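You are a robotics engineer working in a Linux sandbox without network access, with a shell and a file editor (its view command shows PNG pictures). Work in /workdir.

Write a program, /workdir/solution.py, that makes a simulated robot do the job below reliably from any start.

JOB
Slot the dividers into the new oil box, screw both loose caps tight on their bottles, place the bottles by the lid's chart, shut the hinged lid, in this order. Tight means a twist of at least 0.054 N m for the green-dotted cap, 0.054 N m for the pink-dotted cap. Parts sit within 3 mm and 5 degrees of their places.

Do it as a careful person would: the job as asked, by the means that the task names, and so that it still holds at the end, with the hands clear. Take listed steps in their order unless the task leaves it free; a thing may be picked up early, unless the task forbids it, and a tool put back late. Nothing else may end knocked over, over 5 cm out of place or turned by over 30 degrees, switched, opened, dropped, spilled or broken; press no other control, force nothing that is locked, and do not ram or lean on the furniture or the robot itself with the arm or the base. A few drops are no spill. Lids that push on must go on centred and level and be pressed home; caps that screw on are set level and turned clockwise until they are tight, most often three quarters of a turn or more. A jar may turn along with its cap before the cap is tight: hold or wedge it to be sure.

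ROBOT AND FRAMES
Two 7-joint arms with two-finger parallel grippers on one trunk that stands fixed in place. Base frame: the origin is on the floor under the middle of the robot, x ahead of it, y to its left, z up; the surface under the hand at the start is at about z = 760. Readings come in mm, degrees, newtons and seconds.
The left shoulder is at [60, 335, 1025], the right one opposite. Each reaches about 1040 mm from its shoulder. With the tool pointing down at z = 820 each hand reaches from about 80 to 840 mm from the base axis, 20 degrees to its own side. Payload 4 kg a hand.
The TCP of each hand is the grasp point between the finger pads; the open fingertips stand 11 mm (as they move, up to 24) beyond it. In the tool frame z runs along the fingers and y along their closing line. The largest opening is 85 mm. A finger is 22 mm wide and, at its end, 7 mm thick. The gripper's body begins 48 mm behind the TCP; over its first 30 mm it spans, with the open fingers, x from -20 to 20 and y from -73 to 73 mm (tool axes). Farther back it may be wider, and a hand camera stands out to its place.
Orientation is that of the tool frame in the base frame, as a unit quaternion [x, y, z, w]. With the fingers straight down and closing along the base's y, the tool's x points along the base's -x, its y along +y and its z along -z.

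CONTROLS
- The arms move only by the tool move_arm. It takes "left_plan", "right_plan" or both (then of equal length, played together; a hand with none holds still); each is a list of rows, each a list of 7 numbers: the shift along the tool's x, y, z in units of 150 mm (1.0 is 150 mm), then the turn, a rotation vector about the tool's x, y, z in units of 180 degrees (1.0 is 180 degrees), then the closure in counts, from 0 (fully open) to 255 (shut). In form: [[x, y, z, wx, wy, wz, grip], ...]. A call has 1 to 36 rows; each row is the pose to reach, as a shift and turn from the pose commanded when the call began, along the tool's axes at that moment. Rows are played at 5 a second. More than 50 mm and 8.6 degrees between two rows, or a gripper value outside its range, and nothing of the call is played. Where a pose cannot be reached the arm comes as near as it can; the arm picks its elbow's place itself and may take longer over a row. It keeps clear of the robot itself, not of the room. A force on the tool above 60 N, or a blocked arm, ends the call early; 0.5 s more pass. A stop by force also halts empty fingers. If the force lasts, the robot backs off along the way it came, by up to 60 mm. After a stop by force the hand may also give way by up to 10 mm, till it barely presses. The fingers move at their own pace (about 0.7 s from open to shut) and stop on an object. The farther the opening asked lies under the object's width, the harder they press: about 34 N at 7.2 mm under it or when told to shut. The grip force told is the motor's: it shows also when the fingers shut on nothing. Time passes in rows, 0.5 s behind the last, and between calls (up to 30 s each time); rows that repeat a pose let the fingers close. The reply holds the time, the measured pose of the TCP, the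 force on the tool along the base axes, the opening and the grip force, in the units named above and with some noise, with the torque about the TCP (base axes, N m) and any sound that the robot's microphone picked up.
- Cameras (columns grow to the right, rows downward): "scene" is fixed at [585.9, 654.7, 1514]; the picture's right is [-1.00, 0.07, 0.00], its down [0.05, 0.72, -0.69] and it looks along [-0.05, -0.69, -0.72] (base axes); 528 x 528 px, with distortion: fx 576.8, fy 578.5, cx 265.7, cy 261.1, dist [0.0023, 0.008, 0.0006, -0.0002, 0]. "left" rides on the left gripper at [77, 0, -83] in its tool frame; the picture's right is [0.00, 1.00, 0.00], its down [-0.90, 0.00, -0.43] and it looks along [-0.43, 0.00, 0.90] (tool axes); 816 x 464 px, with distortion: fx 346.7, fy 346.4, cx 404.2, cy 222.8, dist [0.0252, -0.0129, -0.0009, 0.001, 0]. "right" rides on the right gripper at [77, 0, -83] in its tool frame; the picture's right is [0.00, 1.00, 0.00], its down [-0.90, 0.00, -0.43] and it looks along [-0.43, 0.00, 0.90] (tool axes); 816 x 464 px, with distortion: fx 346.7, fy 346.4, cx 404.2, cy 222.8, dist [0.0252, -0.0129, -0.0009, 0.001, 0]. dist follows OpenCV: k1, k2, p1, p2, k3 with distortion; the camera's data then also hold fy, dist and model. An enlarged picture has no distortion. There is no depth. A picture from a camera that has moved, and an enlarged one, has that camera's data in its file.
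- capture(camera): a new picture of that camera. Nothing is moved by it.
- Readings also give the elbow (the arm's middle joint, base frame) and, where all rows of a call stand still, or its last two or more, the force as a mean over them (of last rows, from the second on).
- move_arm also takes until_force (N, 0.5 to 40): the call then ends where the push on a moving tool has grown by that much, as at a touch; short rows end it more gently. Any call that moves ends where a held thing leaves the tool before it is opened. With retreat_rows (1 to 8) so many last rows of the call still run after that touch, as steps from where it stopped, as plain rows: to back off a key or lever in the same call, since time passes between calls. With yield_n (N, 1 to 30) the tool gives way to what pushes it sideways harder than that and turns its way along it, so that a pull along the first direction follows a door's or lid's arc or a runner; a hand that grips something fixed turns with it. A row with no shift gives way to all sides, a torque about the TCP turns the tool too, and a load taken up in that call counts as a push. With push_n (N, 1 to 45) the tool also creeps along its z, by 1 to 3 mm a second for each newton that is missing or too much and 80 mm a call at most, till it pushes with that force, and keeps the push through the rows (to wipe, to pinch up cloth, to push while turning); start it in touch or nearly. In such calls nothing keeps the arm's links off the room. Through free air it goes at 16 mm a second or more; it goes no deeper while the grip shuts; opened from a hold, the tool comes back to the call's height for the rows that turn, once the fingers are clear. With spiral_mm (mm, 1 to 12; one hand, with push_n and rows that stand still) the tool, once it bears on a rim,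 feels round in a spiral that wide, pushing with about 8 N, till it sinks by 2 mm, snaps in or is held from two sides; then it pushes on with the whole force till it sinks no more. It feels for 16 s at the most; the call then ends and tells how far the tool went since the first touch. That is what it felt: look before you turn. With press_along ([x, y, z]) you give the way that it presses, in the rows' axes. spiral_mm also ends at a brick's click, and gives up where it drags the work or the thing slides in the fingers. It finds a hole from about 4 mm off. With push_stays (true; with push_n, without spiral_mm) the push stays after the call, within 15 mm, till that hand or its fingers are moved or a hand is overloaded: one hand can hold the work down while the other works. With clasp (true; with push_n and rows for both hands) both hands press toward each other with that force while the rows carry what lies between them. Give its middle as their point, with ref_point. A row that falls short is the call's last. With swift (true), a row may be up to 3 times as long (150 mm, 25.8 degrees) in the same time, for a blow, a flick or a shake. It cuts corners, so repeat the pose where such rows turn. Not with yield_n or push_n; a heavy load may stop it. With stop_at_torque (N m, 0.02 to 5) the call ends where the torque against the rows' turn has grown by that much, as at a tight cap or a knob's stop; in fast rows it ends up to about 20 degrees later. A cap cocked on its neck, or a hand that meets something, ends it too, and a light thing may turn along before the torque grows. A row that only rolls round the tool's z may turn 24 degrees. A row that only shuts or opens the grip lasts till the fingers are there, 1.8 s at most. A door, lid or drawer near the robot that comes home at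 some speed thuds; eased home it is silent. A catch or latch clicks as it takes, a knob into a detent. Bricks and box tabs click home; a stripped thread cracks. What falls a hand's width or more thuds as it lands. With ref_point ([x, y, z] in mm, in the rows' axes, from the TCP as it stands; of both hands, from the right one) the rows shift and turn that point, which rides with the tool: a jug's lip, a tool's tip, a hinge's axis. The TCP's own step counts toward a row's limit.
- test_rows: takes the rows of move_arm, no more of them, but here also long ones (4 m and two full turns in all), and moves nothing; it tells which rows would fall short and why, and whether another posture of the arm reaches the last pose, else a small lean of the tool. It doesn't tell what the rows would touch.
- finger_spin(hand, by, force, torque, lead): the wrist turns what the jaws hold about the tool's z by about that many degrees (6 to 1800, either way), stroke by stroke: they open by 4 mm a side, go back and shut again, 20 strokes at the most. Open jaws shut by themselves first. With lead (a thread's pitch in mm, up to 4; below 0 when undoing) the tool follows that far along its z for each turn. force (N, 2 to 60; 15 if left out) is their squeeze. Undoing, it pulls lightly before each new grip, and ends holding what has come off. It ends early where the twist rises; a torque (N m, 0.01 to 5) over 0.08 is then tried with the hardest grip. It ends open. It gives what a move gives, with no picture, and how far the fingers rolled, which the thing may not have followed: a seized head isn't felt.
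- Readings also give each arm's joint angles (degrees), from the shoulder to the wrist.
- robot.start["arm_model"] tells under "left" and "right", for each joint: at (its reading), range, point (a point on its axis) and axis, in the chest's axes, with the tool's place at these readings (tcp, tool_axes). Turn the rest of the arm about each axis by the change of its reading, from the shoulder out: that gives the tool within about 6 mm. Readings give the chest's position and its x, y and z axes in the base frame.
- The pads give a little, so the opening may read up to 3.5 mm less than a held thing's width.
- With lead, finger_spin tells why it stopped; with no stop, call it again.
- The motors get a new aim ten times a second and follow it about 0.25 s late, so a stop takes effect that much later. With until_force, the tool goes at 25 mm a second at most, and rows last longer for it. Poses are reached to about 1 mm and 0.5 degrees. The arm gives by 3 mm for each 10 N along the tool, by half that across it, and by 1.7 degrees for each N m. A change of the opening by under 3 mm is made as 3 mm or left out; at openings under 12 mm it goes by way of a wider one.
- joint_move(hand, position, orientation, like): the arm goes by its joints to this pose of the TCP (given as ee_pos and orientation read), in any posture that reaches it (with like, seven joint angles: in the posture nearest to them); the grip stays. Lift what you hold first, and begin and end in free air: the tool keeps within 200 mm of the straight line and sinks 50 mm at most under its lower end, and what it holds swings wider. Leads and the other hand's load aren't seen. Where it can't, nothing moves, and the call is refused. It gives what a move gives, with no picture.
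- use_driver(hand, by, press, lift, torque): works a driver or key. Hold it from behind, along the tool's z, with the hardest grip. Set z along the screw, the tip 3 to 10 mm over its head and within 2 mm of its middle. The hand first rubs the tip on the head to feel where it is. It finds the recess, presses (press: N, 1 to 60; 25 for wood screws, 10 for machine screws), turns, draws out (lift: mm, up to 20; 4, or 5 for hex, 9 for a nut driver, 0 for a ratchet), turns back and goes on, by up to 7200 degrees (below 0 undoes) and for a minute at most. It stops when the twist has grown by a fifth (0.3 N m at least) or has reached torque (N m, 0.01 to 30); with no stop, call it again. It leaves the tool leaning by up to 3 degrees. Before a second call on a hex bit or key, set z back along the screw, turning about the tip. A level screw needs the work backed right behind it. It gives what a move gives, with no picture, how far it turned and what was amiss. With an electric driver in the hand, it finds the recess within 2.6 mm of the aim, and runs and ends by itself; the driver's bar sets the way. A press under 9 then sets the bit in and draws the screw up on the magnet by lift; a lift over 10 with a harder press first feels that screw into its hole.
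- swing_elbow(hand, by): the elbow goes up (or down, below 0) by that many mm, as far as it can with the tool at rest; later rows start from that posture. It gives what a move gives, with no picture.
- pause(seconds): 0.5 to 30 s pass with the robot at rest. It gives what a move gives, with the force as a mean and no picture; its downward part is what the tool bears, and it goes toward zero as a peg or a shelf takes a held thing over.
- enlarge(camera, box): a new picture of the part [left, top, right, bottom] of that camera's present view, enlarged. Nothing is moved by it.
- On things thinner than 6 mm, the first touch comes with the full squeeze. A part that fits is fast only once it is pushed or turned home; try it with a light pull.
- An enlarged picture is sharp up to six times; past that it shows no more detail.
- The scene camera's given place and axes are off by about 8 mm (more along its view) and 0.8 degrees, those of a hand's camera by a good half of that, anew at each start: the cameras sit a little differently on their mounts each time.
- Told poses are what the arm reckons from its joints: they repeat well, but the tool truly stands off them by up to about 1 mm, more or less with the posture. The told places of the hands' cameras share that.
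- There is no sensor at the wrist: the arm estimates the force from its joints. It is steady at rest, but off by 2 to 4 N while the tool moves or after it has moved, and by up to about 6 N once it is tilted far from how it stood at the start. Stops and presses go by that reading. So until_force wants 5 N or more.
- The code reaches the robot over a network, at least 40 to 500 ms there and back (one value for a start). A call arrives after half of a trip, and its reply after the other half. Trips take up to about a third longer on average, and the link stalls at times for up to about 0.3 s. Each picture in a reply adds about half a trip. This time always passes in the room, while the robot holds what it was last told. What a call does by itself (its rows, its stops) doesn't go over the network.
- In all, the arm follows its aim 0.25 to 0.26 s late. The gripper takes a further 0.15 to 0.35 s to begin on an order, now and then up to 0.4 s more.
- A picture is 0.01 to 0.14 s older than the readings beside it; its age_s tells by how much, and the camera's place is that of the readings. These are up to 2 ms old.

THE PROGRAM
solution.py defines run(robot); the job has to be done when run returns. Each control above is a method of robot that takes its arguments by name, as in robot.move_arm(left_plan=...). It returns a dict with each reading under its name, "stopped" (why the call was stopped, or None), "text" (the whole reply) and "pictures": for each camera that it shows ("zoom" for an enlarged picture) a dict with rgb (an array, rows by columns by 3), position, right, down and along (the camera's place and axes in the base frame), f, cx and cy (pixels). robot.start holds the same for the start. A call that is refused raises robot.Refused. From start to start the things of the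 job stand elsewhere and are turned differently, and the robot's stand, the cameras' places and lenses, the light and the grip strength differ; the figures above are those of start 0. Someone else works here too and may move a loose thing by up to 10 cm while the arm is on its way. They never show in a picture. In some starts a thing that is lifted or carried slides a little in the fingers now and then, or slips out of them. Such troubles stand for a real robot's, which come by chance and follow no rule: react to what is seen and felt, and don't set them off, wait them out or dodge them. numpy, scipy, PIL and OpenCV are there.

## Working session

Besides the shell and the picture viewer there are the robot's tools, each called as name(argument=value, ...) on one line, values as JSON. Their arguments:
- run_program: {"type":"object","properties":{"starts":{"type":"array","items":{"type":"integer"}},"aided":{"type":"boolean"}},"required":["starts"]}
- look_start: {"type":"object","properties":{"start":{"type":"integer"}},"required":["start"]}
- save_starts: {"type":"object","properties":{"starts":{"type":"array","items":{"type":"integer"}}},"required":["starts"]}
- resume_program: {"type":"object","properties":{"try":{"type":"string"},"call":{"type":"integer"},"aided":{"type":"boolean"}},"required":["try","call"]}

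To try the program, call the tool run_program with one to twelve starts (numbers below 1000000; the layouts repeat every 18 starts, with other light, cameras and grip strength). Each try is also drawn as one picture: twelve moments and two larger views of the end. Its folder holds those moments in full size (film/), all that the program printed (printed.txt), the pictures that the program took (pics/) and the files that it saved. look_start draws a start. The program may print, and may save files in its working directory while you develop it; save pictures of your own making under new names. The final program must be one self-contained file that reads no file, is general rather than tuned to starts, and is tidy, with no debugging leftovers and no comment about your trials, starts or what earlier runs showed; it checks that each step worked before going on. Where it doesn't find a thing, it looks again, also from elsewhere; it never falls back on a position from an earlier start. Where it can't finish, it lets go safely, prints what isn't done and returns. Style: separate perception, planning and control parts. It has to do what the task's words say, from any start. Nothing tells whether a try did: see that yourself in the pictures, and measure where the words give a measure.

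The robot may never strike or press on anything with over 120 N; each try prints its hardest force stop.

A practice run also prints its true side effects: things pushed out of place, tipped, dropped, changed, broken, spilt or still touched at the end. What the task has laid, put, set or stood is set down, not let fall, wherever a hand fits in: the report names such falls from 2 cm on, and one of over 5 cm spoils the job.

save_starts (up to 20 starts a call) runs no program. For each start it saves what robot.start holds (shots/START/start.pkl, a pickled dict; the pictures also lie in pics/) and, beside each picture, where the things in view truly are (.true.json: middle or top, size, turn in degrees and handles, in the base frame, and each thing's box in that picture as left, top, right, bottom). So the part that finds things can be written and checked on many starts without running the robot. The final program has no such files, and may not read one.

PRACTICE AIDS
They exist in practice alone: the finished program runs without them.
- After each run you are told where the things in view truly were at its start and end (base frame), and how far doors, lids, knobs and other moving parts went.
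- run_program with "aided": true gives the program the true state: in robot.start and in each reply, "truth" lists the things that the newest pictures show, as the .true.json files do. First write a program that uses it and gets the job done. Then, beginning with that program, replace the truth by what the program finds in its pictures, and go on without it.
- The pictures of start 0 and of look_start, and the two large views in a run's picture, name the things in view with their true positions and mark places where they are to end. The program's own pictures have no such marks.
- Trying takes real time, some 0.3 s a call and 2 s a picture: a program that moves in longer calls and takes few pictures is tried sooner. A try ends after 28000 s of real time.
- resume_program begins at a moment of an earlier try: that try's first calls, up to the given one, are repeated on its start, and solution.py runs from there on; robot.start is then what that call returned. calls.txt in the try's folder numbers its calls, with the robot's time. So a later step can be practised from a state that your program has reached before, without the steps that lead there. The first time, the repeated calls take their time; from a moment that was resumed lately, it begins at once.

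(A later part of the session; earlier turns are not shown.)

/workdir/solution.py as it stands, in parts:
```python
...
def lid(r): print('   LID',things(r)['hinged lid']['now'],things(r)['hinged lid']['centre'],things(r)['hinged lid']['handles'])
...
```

View /workdir/tmp/a.png

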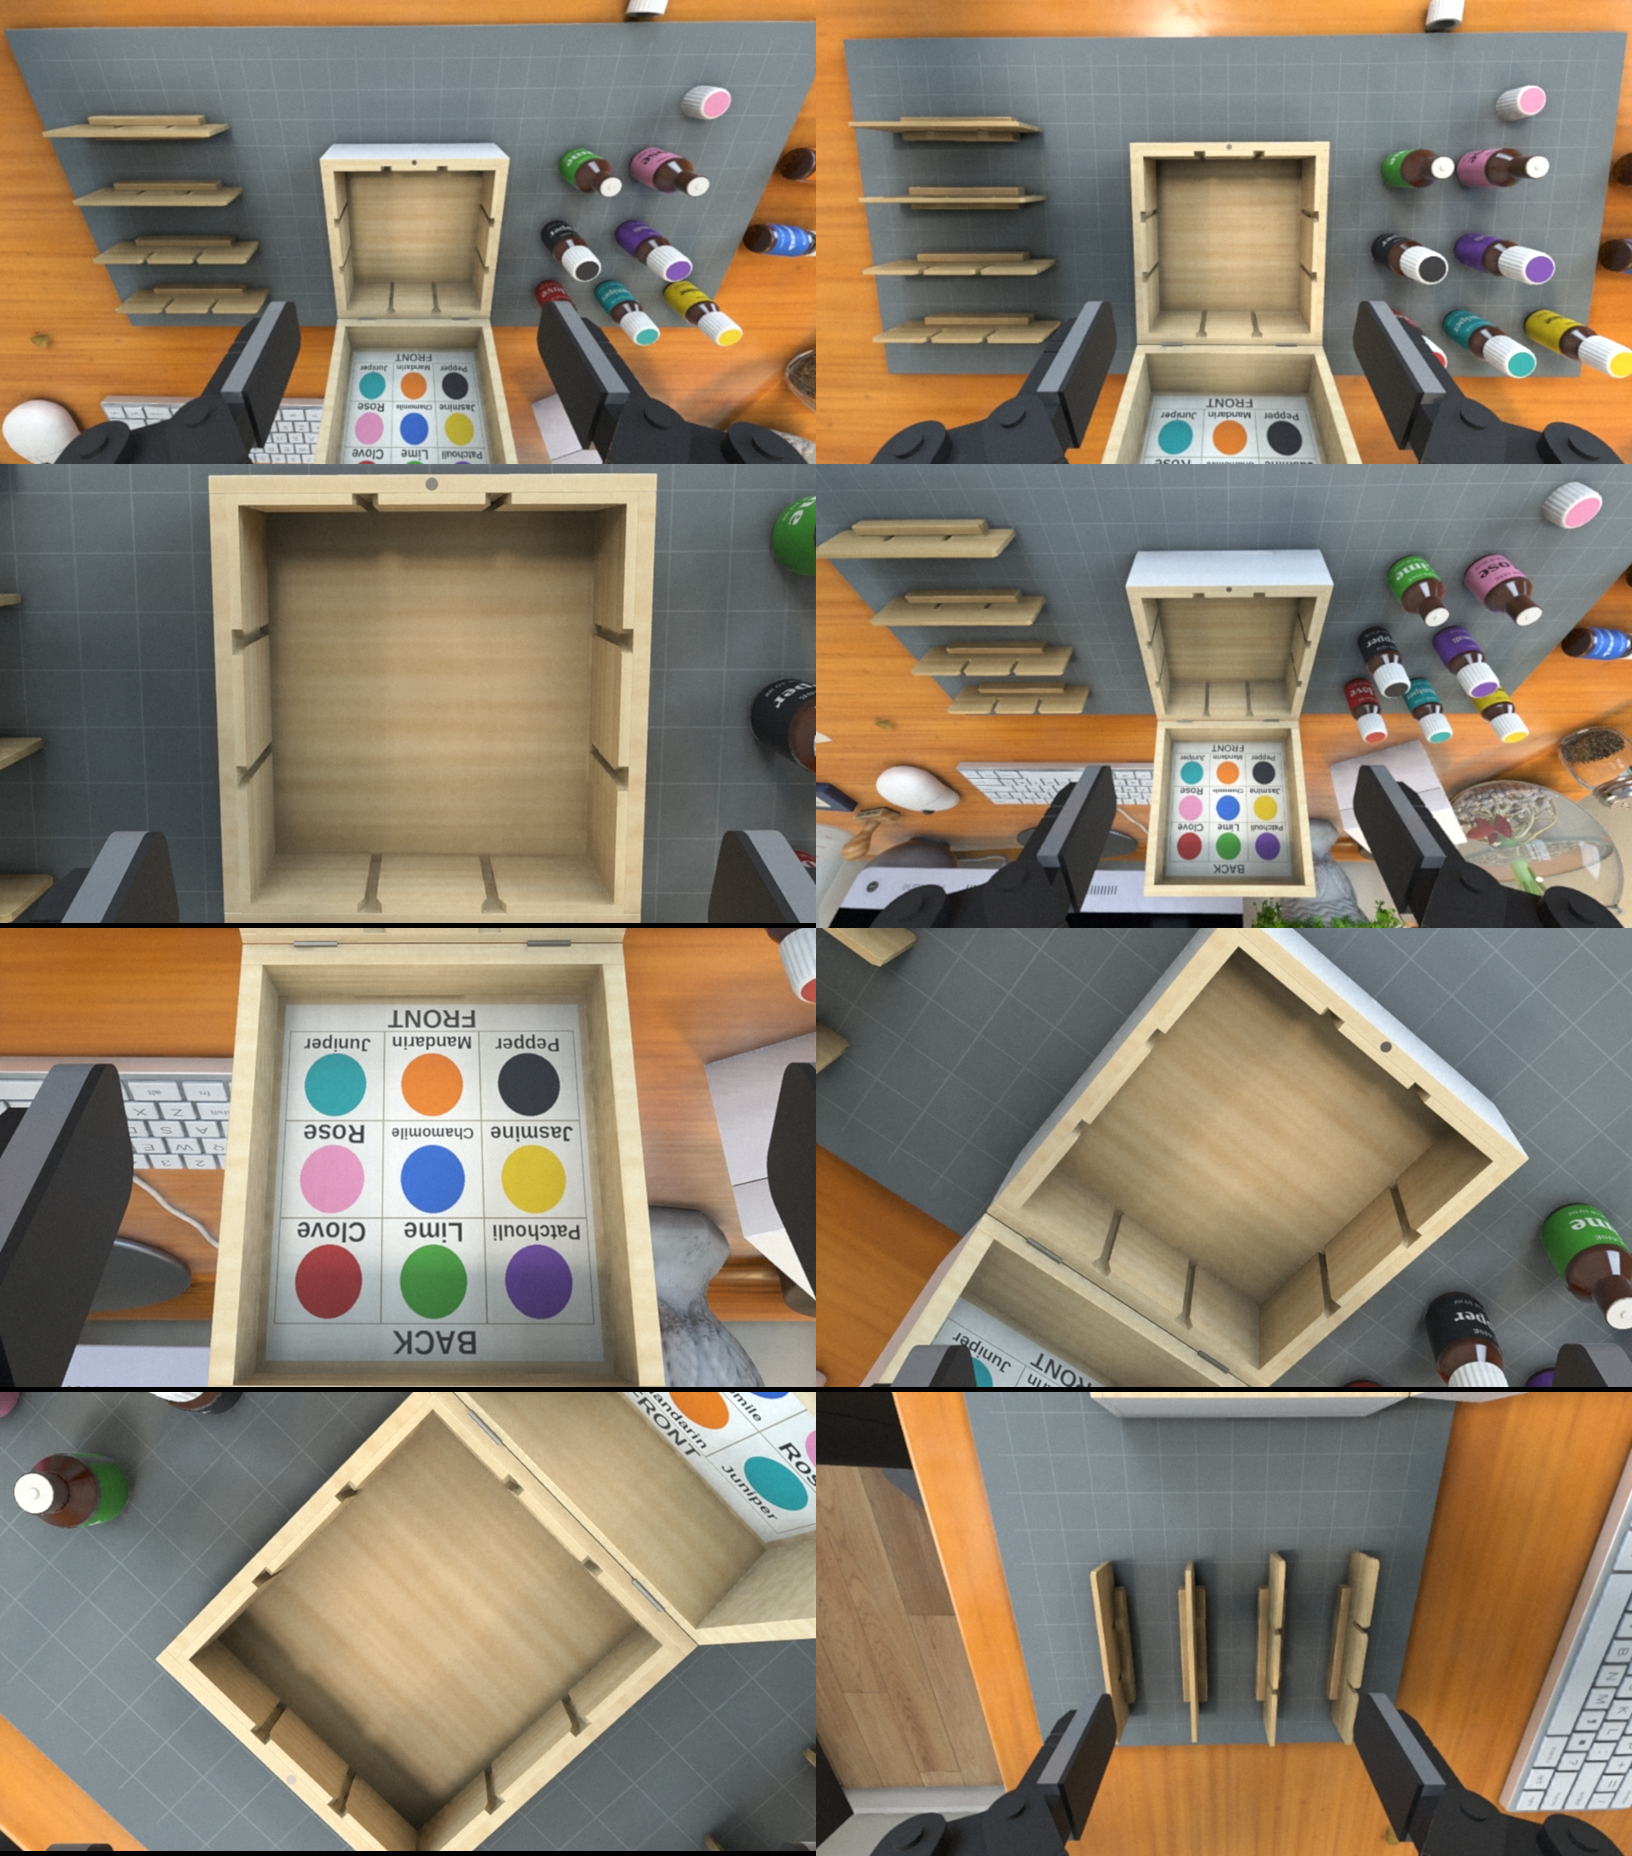

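View /workdir/tmp/b.png

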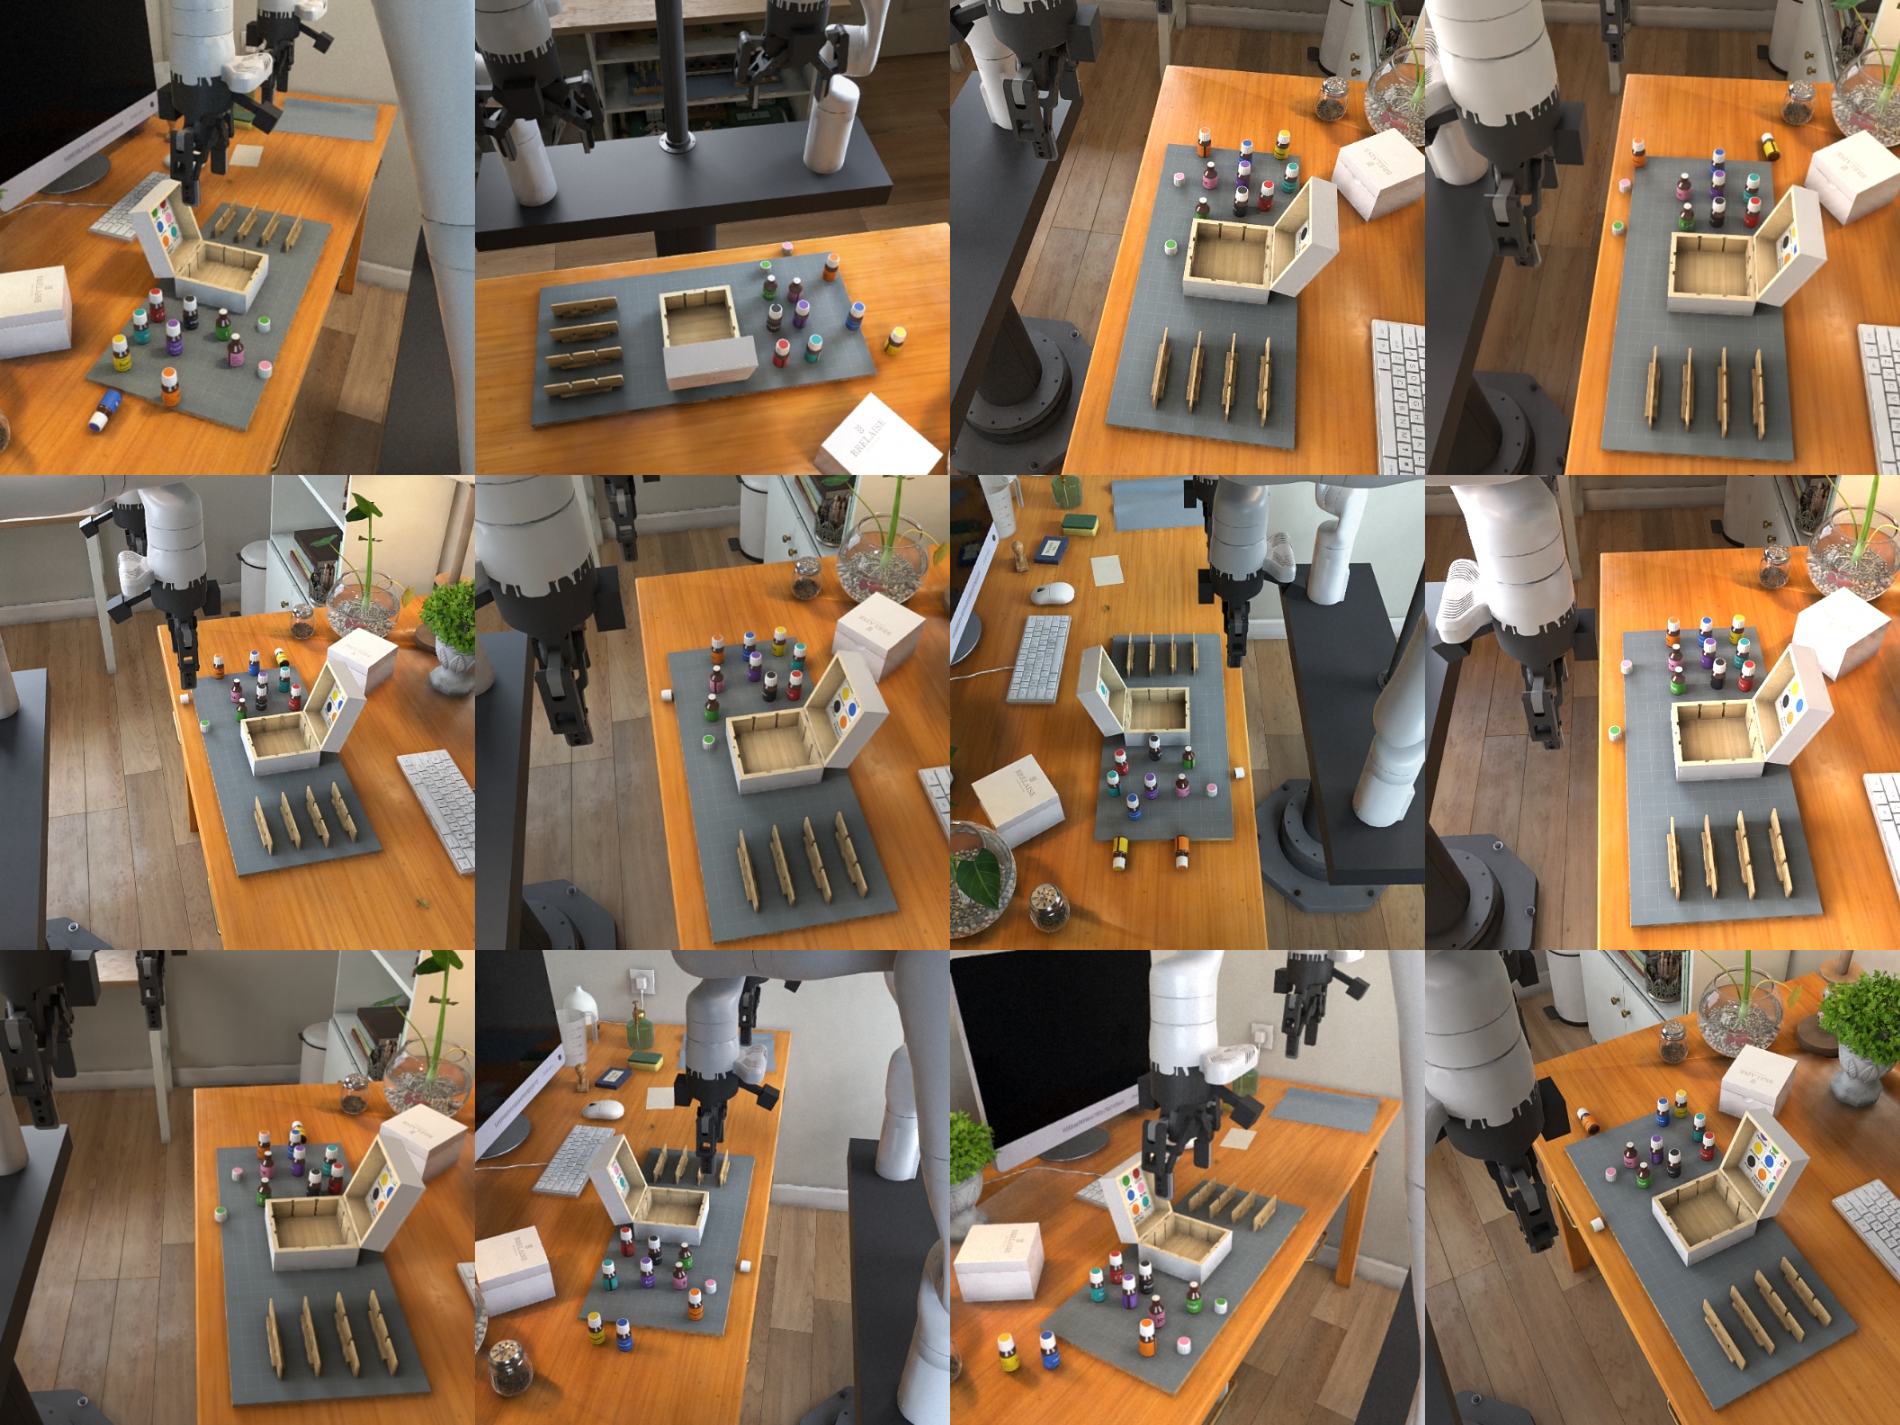

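```bash
cd /workdir && cat > src/00_head.py <<'EOF'
"""Fill the oil box: slot the dividers, cap two bottles, place all nine by the chart, shut the lid.

The file has five parts: the shapes of the things, perception, planning, control and the job.
Lengths are in mm, angles in degrees, all in the robot's base frame unless said otherwise.
"""
from dataclasses import dataclass, field, replace
from itertools import product

import cv2
import numpy as np
from scipy.optimize import least_squares, linear_sum_assignment
from scipy.spatial.transform import Rotation


# ======================================================================================
# Geometry and the shapes of the things
# ======================================================================================

UP = np.array([0.0, 0.0, 1.0])

TABLE_Z = 760.0
MAT_Z = TABLE_Z + 9.0
FLOOR_Z = MAT_Z + 5.0                   # the floor inside the box
RIM_Z = MAT_Z + 44.3
BOX_HALF = np.array([65.5, 61.0])       # front to back, side to side
WALL = 8.0
CELL_PITCH = np.array([39.5, 36.6])
HINGE_X = 66.5
LID_LENGTH, LID_DEPTH, LID_OPEN = 132.0, 46.0, 108.0
CHART_DEPTH, CHART_ROWS, CHART_PITCH = 41.0, (37.5, 68.0, 98.5), 33.0

LONG, SHORT = 122.0, 113.0              # long dividers have their notches up and go in first
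DIVIDER_HEIGHT, DIVIDER_THICKNESS = 32.0, 3.0

BODY_RADIUS, CAP_RADIUS, DOT_RADIUS, NECK_RADIUS = 12.5, 10.5, 8.5, 7.0
HEIGHT = {"bottle": 60.0, "open": 56.0, "cap": 17.0}
CAP_REST = 46.0                         # height of a cap's rim on the neck before it is turned


class Setback(Exception):
    """An action went wrong in a way that a fresh look and another try may mend."""


class Unfinished(Exception):
    """A step of the job cannot be completed."""


def wrap(angle):
    return (angle + 180.0) % 360.0 - 180.0


def heading(angle):
    return np.array([np.cos(np.radians(angle)), np.sin(np.radians(angle)), 0.0])


def azimuth(vector):
    return float(np.degrees(np.arctan2(vector[1], vector[0])))


def norm(vector):
    return np.linalg.norm(vector, axis=-1)


def rotation(vector):
    return Rotation.from_rotvec(vector, degrees=True).as_matrix()


def rotation_vector(matrix):
    return Rotation.from_matrix(matrix).as_rotvec(degrees=True)


def pose(point, side, lean=0.0, tilt=0.0):
    """A hand pose: the TCP, the compass angle of the camera's side of the hand, the lean of the
    fingertips toward that side, and their tilt along the closing line."""
    return np.array([*point, side, lean, tilt], float)


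def axes(hand_pose):
    """The tool's axes, as columns, in that pose."""
    side, lean, tilt = hand_pose[3:]
    return Rotation.from_euler("ZYX", [side, -lean, tilt + 180.0], degrees=True).as_matrix()


def shifted(hand_pose, shift):
    return hand_pose + np.r_[shift, 0.0, 0.0, 0.0]


def raised(hand_pose, height):
    return shifted(hand_pose, height * UP)


@dataclass
class Box:
    centre: np.ndarray                  # x, y
    yaw: float

    @property
    def axes(self):
        return rotation(self.yaw * UP)

    def point(self, x, y, z):
        return np.r_[self.centre, 0.0] + self.axes @ [x, y, z]

    def local(self, point):
        return (point - np.r_[self.centre, 0.0]) @ self.axes

    def holds(self, point):
        return bool(np.all(np.abs(self.local(point)[:2]) < BOX_HALF))

    def cell(self, row, column):
        """The middle of a cell's floor. Row 0 is the front one, column 0 the right one."""
        return self.point(*(CELL_PITCH * [row - 1, column - 1]), FLOOR_Z)

    def lid_axes(self, angle):
        """From the hinge to the lid's front edge, across, and out through its top."""
        return self.axes @ rotation([0.0, angle, 0.0]) * [-1.0, 1.0, 1.0]

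    def lid_point(self, angle, along, across, out):
        return self.point(HINGE_X, 0.0, RIM_Z) + self.lid_axes(angle) @ [along, across, out]

    def slots(self):
        """The four dividers as they are to stand, in the order in which they go in."""
        x, y = CELL_PITCH / 2
        z = FLOOR_Z + DIVIDER_HEIGHT
        return ([Divider(self.point(0.0, s * y, z), self.yaw, LONG) for s in (1, -1)]
                + [Divider(self.point(s * x, 0.0, z), self.yaw + 90.0, SHORT) for s in (1, -1)])


@dataclass
class Mat:
    centre: np.ndarray
    half: np.ndarray
    yaw: float

    def margin(self, points):
        """How far inside the mat's outline the points lie."""
        local = (points - np.r_[self.centre, 0.0]) @ rotation(self.yaw * UP)
        return np.min(self.half - np.abs(local[..., :2]), axis=-1)


@dataclass
class Divider:
    top: np.ndarray                     # the middle of its upper edge
    yaw: float
    length: float


@dataclass
class Item:
    kind: str                           # a key of HEIGHT: capped bottle, open bottle or loose cap
    base: np.ndarray
    axis: np.ndarray                    # from its base to its top
    colour: object = None

    @property
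    def top(self):
        return self.base + HEIGHT[self.kind] * self.axis

    @property
    def middle(self):
        return (self.base + self.top) / 2

    @property
    def radius(self):
        return CAP_RADIUS if self.kind == "cap" else BODY_RADIUS

    @property
    def upright(self):
        return self.axis[2] > 0.9


@dataclass
class World:
    box: Box = None
    mat: Mat = None
    lid: float = LID_OPEN
    dividers: list = field(default_factory=list)
    holders: list = field(default_factory=list)
    items: list = field(default_factory=list)

EOF
cat > src/30_planning.py <<'EOF'

# ======================================================================================
# Planning
# ======================================================================================

SHOULDER = {"left": np.array([60.0, 335.0, 1025.0]), "right": np.array([60.0, -335.0, 1025.0])}
WRIST_TO_TCP = 309.5
WRIST_RANGE = (265.0, 712.0)            # distance from the shoulder at which the arm is at ease
ROLL_RANGE = 160.0                      # either way from the direction in which the arm points
PAD_HALF, TIP = 11.0, 24.0              # half a pad's width; how far it reaches beyond the TCP
CAMERA_AT = np.array([77.0, 0.0, -83.0])
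CAMERA_ALONG = np.array([-0.43, 0.0, 0.903])
JAW_CLEARANCE = 12.0                    # the jaws come down this much wider than the thing


def lattice(low, high, step):
    ticks = [np.linspace(a, b, int(np.ceil(abs(b - a) / step)) + 1) for a, b in zip(low, high)]
    return np.array(list(product(*ticks)))


def hand_shape(opening):
    """Points that outline the hand in the tool frame."""
    tip = np.interp(opening, [25.0, 45.0, 65.0, 85.0], [TIP, 21.7, 17.5, 11.0])
    jaw = opening / 2
    knuckle = 62.0 + 11.0 * opening / 85.0
    strips = [((jaw, tip), (jaw, tip - 37.0), PAD_HALF), ((jaw + 7.0, tip), (jaw + 7.0, tip - 37.0), PAD_HALF),
              ((jaw + 13.5, tip - 6.0), (jaw + 13.5, tip - 32.0), 7.0),
              ((jaw + 13.5, tip - 32.0), (jaw + 32.0, tip - 45.0), 16.0),
              ((jaw + 32.0, tip - 45.0), (knuckle + 4.0, -52.0), 23.0)]
    finger = np.array([[x, *(np.array(a) + u * (np.array(b) - a))] for a, b, half in strips
                       for x in np.linspace(-half, half, 5) for u in np.linspace(0.0, 1.0, 7)])
    blocks = [((-24, -knuckle - 4, -100), (24, knuckle + 4, -50)),      # linkage
              ((62, -26, -128), (106, 26, -85)),                        # camera
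              ((-60, -26, -126), (-20, 26, -76)),                       # block across from it
              ((-48, -64, -190), (82, 64, -138)),                       # vision module
              ((-48, -48, -330), (48, 48, -100))]                       # wrist
    return np.vstack([finger, finger * [1, -1, 1]] + [lattice(*block, 24.0) for block in blocks])


def item_shape(item):
    """Points on a bottle or cap."""
    across = np.linalg.svd(item.axis[None])[2][1:]
    ring = np.array([heading(a)[:2] for a in range(0, 360, 45)]) @ across * item.radius
    return np.vstack([item.base + h * item.axis + ring for h in np.linspace(0.0, HEIGHT[item.kind], 4)])


def divider_shape(divider):
    points = lattice((-divider.length / 2, 0, -DIVIDER_HEIGHT), (divider.length / 2, 0, 0), 12.0)
    return divider.top + points @ rotation(divider.yaw * UP).T


def in_tool(hand_pose, points):
    return (points - hand_pose[:3]) @ axes(hand_pose)


def between(start, goal, shift=15.0, turn=8.0):
    """Poses on the straight way from one pose to the other, the first left out."""
    change = goal - start
    count = int(max(1, np.ceil(norm(change[:3]) / shift), np.ceil(norm(change[3:]) / turn)))
    return [start + change * k / count for k in range(1, count + 1)]


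class Obstacles:
    """What stands on the table, as blocks and cylinders, but for the thing that is handled."""

    def __init__(self, world, without=None):
        box, self.mat = world.box, world.mat
        self.blocks = [(box.point(0.0, 0.0, RIM_Z - 30.0), box.axes, np.r_[BOX_HALF, 30.0])]
        half = np.array([LID_LENGTH / 2, BOX_HALF[1], LID_DEPTH / 2])
        for axis, end in ((0, 1), (0, -1), (1, 1), (1, -1), (2, 1)):
            middle, size = half * [1, 0, 1], half.copy()
            middle[axis] += end * (half[axis] - WALL / 2)
            size[axis] = WALL / 2
            self.blocks.append((box.lid_point(world.lid, *middle), box.lid_axes(world.lid), size))
        for divider in world.dividers:
            if divider is not without:
                size = np.array([divider.length, DIVIDER_THICKNESS, DIVIDER_HEIGHT]) / 2
                self.blocks.append((divider.top - size[2] * UP, rotation(divider.yaw * UP), size))
        for holder in world.holders:
            self.blocks.append((np.r_[holder.top[:2], MAT_Z], rotation(holder.yaw * UP), np.array([42.0, 10.0, 13.0])))
        self.cylinders = []
        for item in world.items:
            if item is not without:
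                self.cylinders.append((item.base, item.axis, CAP_RADIUS, HEIGHT[item.kind]))
                if item.kind != "cap":
                    self.cylinders.append((item.base, item.axis, BODY_RADIUS, 37.0))

    def distance(self, points):
        """How far each point is from the nearest thing (the table and the mat aside)."""
        gaps = [np.abs((points - middle) @ frame) - half for middle, frame, half in self.blocks]
        for base, axis, radius, length in self.cylinders:
            along = (points - base) @ axis
            out = norm(points - base - along[:, None] * axis)
            gaps.append(np.c_[out - radius, np.abs(along - length / 2) - length / 2, np.full(len(out), -1e3)])
        gaps = np.array(gaps)
        return (norm(np.maximum(gaps, 0.0)) + np.minimum(gaps.max(axis=2), 0.0)).min(axis=0)

    def clearance(self, shape, hand_poses, enough=30.0):
        """The least gap that a shape, riding with the tool, leaves at these poses."""
        points = np.vstack([p[:3] + shape @ axes(p).T for p in hand_poses])
        ground = np.where(self.mat.margin(points) > -2.0, MAT_Z, TABLE_Z)
        if np.any(points[:, 2] < ground - 0.5):
            return -10.0
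        points = points[points[:, 2] < RIM_Z + LID_LENGTH + enough]
        return min(enough, self.distance(points).min()) if len(points) else enough


def facing(hand, point):
    return azimuth(point[:3] - SHOULDER[hand])


def unwound(hand, hand_pose):
    """The same pose, its side given by the angle that keeps the wrist nearest to mid-range."""
    middle = facing(hand, hand_pose)
    return pose(hand_pose[:3], middle + wrap(hand_pose[3] - middle), *hand_pose[4:])


def in_reach(hand, hand_pose):
    wrist = hand_pose[:3] - WRIST_TO_TCP * axes(hand_pose)[:, 2]
    return (WRIST_RANGE[0] < norm(wrist - SHOULDER[hand]) < WRIST_RANGE[1]
            and abs(hand_pose[3] - facing(hand, hand_pose)) <= ROLL_RANGE)


def route(obstacles, shape, start, goal, margin=10.0):
    """Up, across and down again, as low as the way is free."""
    for height in np.arange(max(start[2], goal[2]), 1150.0, 12.0):
        corners = [raised(p, height - p[2]) for p in (start, goal)]
        if obstacles.clearance(shape, corners[:1] + between(*corners, 20.0, 12.0)) >= margin:
            break
    way = [start] + corners + [goal]
    return [b for a, b in zip(way, way[1:]) if norm(b - a) > 0.5 or b is goal]


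def viewpoint(target, side, lean, distance):
    """The pose in which the hand's camera looks straight at the target from that far."""
    attitude = pose(np.zeros(3), side, lean)
    return shifted(attitude, target - axes(attitude) @ (CAMERA_AT + distance * CAMERA_ALONG))


def pad_reach(lean):
    """How far below the TCP the lowest corner of a pad is at that lean."""
    return TIP * np.cos(np.radians(lean)) + PAD_HALF * np.sin(np.radians(abs(lean)))


def pad_line(item):
    """How near to its base the pads may come: they take bottles by the cap or neck."""
    return {"bottle": 44.0, "open": 42.0, "cap": 2.5}[item.kind]


def grasp_from_above(item, side, lean):
    point = item.base + (pad_line(item) + pad_reach(lean)) * UP
    return pose(point - 18.0 * np.sin(np.radians(lean)) * heading(side), side, lean)


def grasp_lying(item, lean):
    """The hand leans over the item's top end; with a lean below 0 the camera is on that side."""
    along = heading(azimuth(item.axis))
    point = (item.base + (pad_line(item) + pad_reach(90.0 - abs(lean))) * along
             + (2.5 - item.radius + pad_reach(lean)) * UP)
    return pose(point, azimuth(along if lean < 0 else -along), lean)


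def delivery(grasp, point, target, side, lean):
    """The pose that brings a point of the thing, taken in that grasp, to the target."""
    attitude = pose(np.zeros(3), side, lean)
    return shifted(attitude, target - axes(attitude) @ in_tool(grasp, point))


def rate(hand, obstacles, shape, hand_pose, rise=60.0):
    """The gap that the hand keeps on its way down to that pose, or None out of reach."""
    if not (in_reach(hand, hand_pose) and in_reach(hand, raised(hand_pose, rise))):
        return None
    return obstacles.clearance(shape, [raised(hand_pose, h) for h in np.linspace(0.0, rise, 4)], 12.0)


def best_side(hand, obstacles, opening, pose_at):
    """Of all sides, the pose with the most room and the least twist of the wrist, with its merit."""
    shape, options = hand_shape(opening), []
    for side in np.arange(-180.0, 180.0, 15.0):
        option = unwound(hand, pose_at(side))
        gap = rate(hand, obstacles, shape, option)
        if gap is not None and gap > 0.5:
            options.append((gap - abs(option[3] - facing(hand, option)) / 45.0, option))
    return max(options, key=lambda option: option[0], default=(-np.inf, None))


def plan_transfer(hand, world, item, target, leans=(0.0, 10.0, 18.0, 26.0)):
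    """A grasp of an upright item, and the pose that stands it at the target."""
    obstacles, width = Obstacles(world, item), 2 * CAP_RADIUS
    there, plans = replace(item, base=target), []
    for lean in leans:
        merit_down, down = best_side(hand, obstacles, width + 6.0, lambda s: grasp_from_above(there, s, lean))
        if down is not None:
            merit_up, up = best_side(hand, obstacles, width + JAW_CLEARANCE, lambda s: grasp_from_above(item, s, lean))
            if up is not None:
                plans.append((min(merit_up, merit_down) - lean / 10.0, up, down))
    if not plans:
        raise Setback("no free grasp")
    return max(plans, key=lambda plan: plan[0])[1:]


def free_spots(world, item, room=24.0):
    """Places on the mat where the item could stand with room around it, the nearest first."""
    mat = world.mat
    spots = lattice((*-mat.half, MAT_Z), (*mat.half, MAT_Z), 14.0) @ rotation(mat.yaw * UP).T + np.r_[mat.centre, 0.0]
    spots = spots[mat.margin(spots) > 22.0]
    obstacles = Obstacles(world, item)
    gaps = np.min([obstacles.distance(spots + h * UP) for h in (10.0, 50.0, 110.0)], axis=0)
    spots = spots[gaps > item.radius + room]
    return spots[np.argsort(norm(spots - item.middle))]


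def plans_to_stand_up(hand, world, item):
    """Pairs of a grasp of a lying item and the pose that stands it on the mat, the best first."""
    obstacles, plans = Obstacles(world, item), []
    shape = hand_shape(2 * item.radius + JAW_CLEARANCE)
    spots = free_spots(world, item)
    for lean in (-22.0, -32.0, -45.0, 45.0):
        grasp = unwound(hand, grasp_lying(item, lean))
        gap_up = rate(hand, obstacles, shape, grasp)
        if gap_up is None or gap_up < 0.5:
            continue
        for spot, side in product(spots[:60:4], np.arange(-180.0, 180.0, 30.0)):
            down = unwound(hand, delivery(grasp, item.base, spot, side, lean - 90.0 * np.sign(lean)))
            twist = abs(down[3] - facing(hand, down))
            gap = rate(hand, obstacles, shape, down, 40.0) if twist < 100.0 else None
            if gap is not None and gap > 5.0:
                cost = twist / 30.0 + norm(spot - item.middle) / 30.0 + abs(lean) / 8.0 + 3.0 * (lean > 0)
                plans.append((cost - min(gap, gap_up), grasp, down))
    return [plan[1:] for plan in sorted(plans, key=lambda plan: plan[0])]


def lid_path(box, side, offset):
    """Poses and openings with which the open jaws, astride the lid, swing it shut.

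    The far finger pushes the lid over; then the lid sinks onto the near one and rides it down.
    """
    path = []
    for angle in np.arange(LID_OPEN + 4.0, -0.1, -2.0):
        slant = np.interp(angle, [0.0, 50.0, 70.0], [45.0, 40.0, 28.0])
        attitude = pose(np.zeros(3), box.yaw + side, 0.0, -slant * np.sign(side))
        along = axes(attitude)[:, 2]
        across = np.cross(along, box.axes[:, 1])
        across *= np.sign(across[2])
        lip, back = (box.lid_point(angle, LID_LENGTH, offset, out) for out in (0.0, LID_DEPTH))
        opening = np.interp(angle, [20.0, 40.0, 62.0, 80.0], [85.0, 58.0, 58.0, 85.0])
        tip = np.interp(opening, [45.0, 65.0, 85.0], [21.7, 17.5, 11.0])
        bite = np.interp(angle, [0.0, 10.0], [4.0, 14.0])
        pushing = np.clip((angle - 50.0) / 6.0, 0.0, 1.0)
        middle = pushing * (back @ across - opening / 2) + (1 - pushing) * (lip @ across + opening / 2)
        depth = (max(lip @ along, back @ along) + bite) - tip
        point = lip + (middle - lip @ across) * across + (depth - lip @ along) * along
        path.append((shifted(attitude, point), opening))
    return path

EOF
cat > src/40_control.py <<'EOF'

# ======================================================================================
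# Control
# ======================================================================================

class Arm:
    """One arm. Rows count from the pose last commanded, so that pose is tracked here: each call
    ends a little off it at random, and a small filter averages those readings."""

    def __init__(self, robot, name):
        self.robot, self.name = robot, name
        self.reply = robot.start
        self.opening = self.width
        self.load = None                # points of the thing held, in the tool frame
        self.pose = pose(np.zeros(3), facing(name, self.read("ee_pos")))
        self.resync()

    def read(self, key):
        return np.array(self.reply[f"{self.name}_{key}"], float)

    @property
    def width(self):
        return float(self.read("gripper_width"))

    def measured(self):
        """The pose as last read."""
        side, pitch, roll = Rotation.from_quat(self.read("orientation")).as_euler("ZYX", degrees=True)
        return pose(self.read("ee_pos"), self.pose[3] + wrap(side - self.pose[3]), -pitch, wrap(roll - 180.0))

    def resync(self):
        self.pose = self.measured()
        self.axes = axes(self.pose)
        self.doubt_shift, self.doubt_turn = 100.0, 10.0

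    def rows(self, poses, openings):
        return [[*map(float, (p[:3] - self.pose[:3]) @ self.axes / 150.0),
                 *map(float, rotation_vector(self.axes.T @ axes(p)) / 180.0),
                 float(np.clip(255.0 * (1.0 - opening / 85.0), 0.0, 255.0))] for p, opening in zip(poses, openings)]

    def play(self, poses, openings, **options):
        """One call of move_arm. Tells whether the last pose was reached."""
        self.reply = self.robot.move_arm(**{f"{self.name}_plan": self.rows(poses, openings)}, **options)
        start, goal = self.pose, poses[-1]
        self.opening = openings[-1]
        self.pose = (start + goal) / 2
        found = self.measured()
        miss, twist = found[:3] - goal[:3], rotation_vector(axes(found) @ axes(goal).T)
        if self.reply["stopped"] or "push_n" in options or norm(miss) > 4.0 or norm(twist) > 2.5:
            self.resync()
            return False
        self.pose, self.axes = goal.copy(), axes(goal)
        self.doubt_shift += np.radians(norm(goal[:3] - start[:3])) ** 2 * self.doubt_turn + 0.002
        gain = self.doubt_shift / (self.doubt_shift + 0.16)
        self.pose[:3] += gain * miss
        self.doubt_shift *= 1.0 - gain
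        if norm(goal[3:] - start[3:]) > 1.0:
            gain = self.doubt_turn / (self.doubt_turn + 0.09)
            self.axes = rotation(gain * twist) @ self.axes
            self.doubt_turn = self.doubt_turn * (1.0 - gain) + 0.001
        return True

    def follow(self, goals, opening=None, shift=45.0, turn=8.0, **options):
        """Goes through the poses, as far as it gets. Tells whether the last one was reached."""
        poses = [p for a, b in zip([self.pose, *goals], goals) for p in between(a, b, shift, turn)]
        opening = self.opening if opening is None else opening
        while poses:
            count = 1
            while count < min(36, len(poses)) and np.abs(poses[count] - self.pose)[3:].sum() < 175.0:
                count += 1
            arrived = self.play(poses[:count], [opening] * count, **options)
            poses = poses[count:]
            if self.load is not None and self.width < 1.0:
                self.load = None
                raise Setback("the thing slipped out of the fingers")
            if self.reply["stopped"]:
                return False
        return arrived

    def move(self, goals, opening=None, **options):
        """Like follow, in free air: the last pose has to be reached."""
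        for _ in range(3):
            if self.follow(goals, opening, **options):
                return
            if self.reply["stopped"]:
                raise Setback(self.reply["stopped"])
            goals = goals[-1:]
        raise Setback("a pose is out of reach")

    def lower(self, goal, force=6.0):
        """Goes slowly until it touches or arrives. Tells how far above the goal it ended."""
        self.follow([goal], shift=5.0, until_force=force)
        return self.read("ee_pos")[2] - goal[2]

    def rise(self, height):
        """Straight up from where the hand is, whatever it was told last."""
        self.resync()
        self.move([raised(self.pose, height)])

    def jaws(self, opening):
        self.opening = opening
        self.reply = self.robot.move_arm(**{f"{self.name}_plan": [[0.0] * 6 + self.rows([self.pose], [opening])[0][6:]]})

    def grasp(self, points, width):
        """Shuts on a thing of that width, which then rides with the tool."""
        self.jaws(0.0)
        if not max(1.0, width - 3.5) < self.width < width + 1.5:
            raise Setback(f"the jaws closed to {self.width:.1f} mm on a thing {width:.0f} mm wide")
        self.load = in_tool(self.measured(), points)

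    def release(self, extra):
        self.load = None
        self.jaws(self.width + extra)

    def can_follow(self, goals):
        poses = [p for a, b in zip([self.pose, *goals], goals) for p in between(a, b, 200.0, 30.0)]
        reply = self.robot.test_rows(**{f"{self.name}_plan": self.rows(poses[:36], [self.opening] * 36)})
        return not reply.get(f"{self.name} hand would fall short")

    def travel(self, world, goal, opening=None, without=None):
        """Goes to the pose over whatever stands in the way."""
        shape = hand_shape(max(self.width, opening or 0.0))
        if self.load is not None:
            shape = np.vstack([shape, self.load])
        self.move(route(Obstacles(world, without), shape, self.pose, goal), opening)

    def spin(self, degrees, torque, lead):
        """Turns a cap until the twist reaches that torque. Tells whether it did."""
        self.reply = self.robot.finger_spin(hand=self.name, by=degrees, force=25.0, torque=torque, lead=lead)
        self.opening = self.width
        self.resync()
        return "rose to the torque" in (self.reply["stopped"] or "")

EOF
```

```text
(no output)
```

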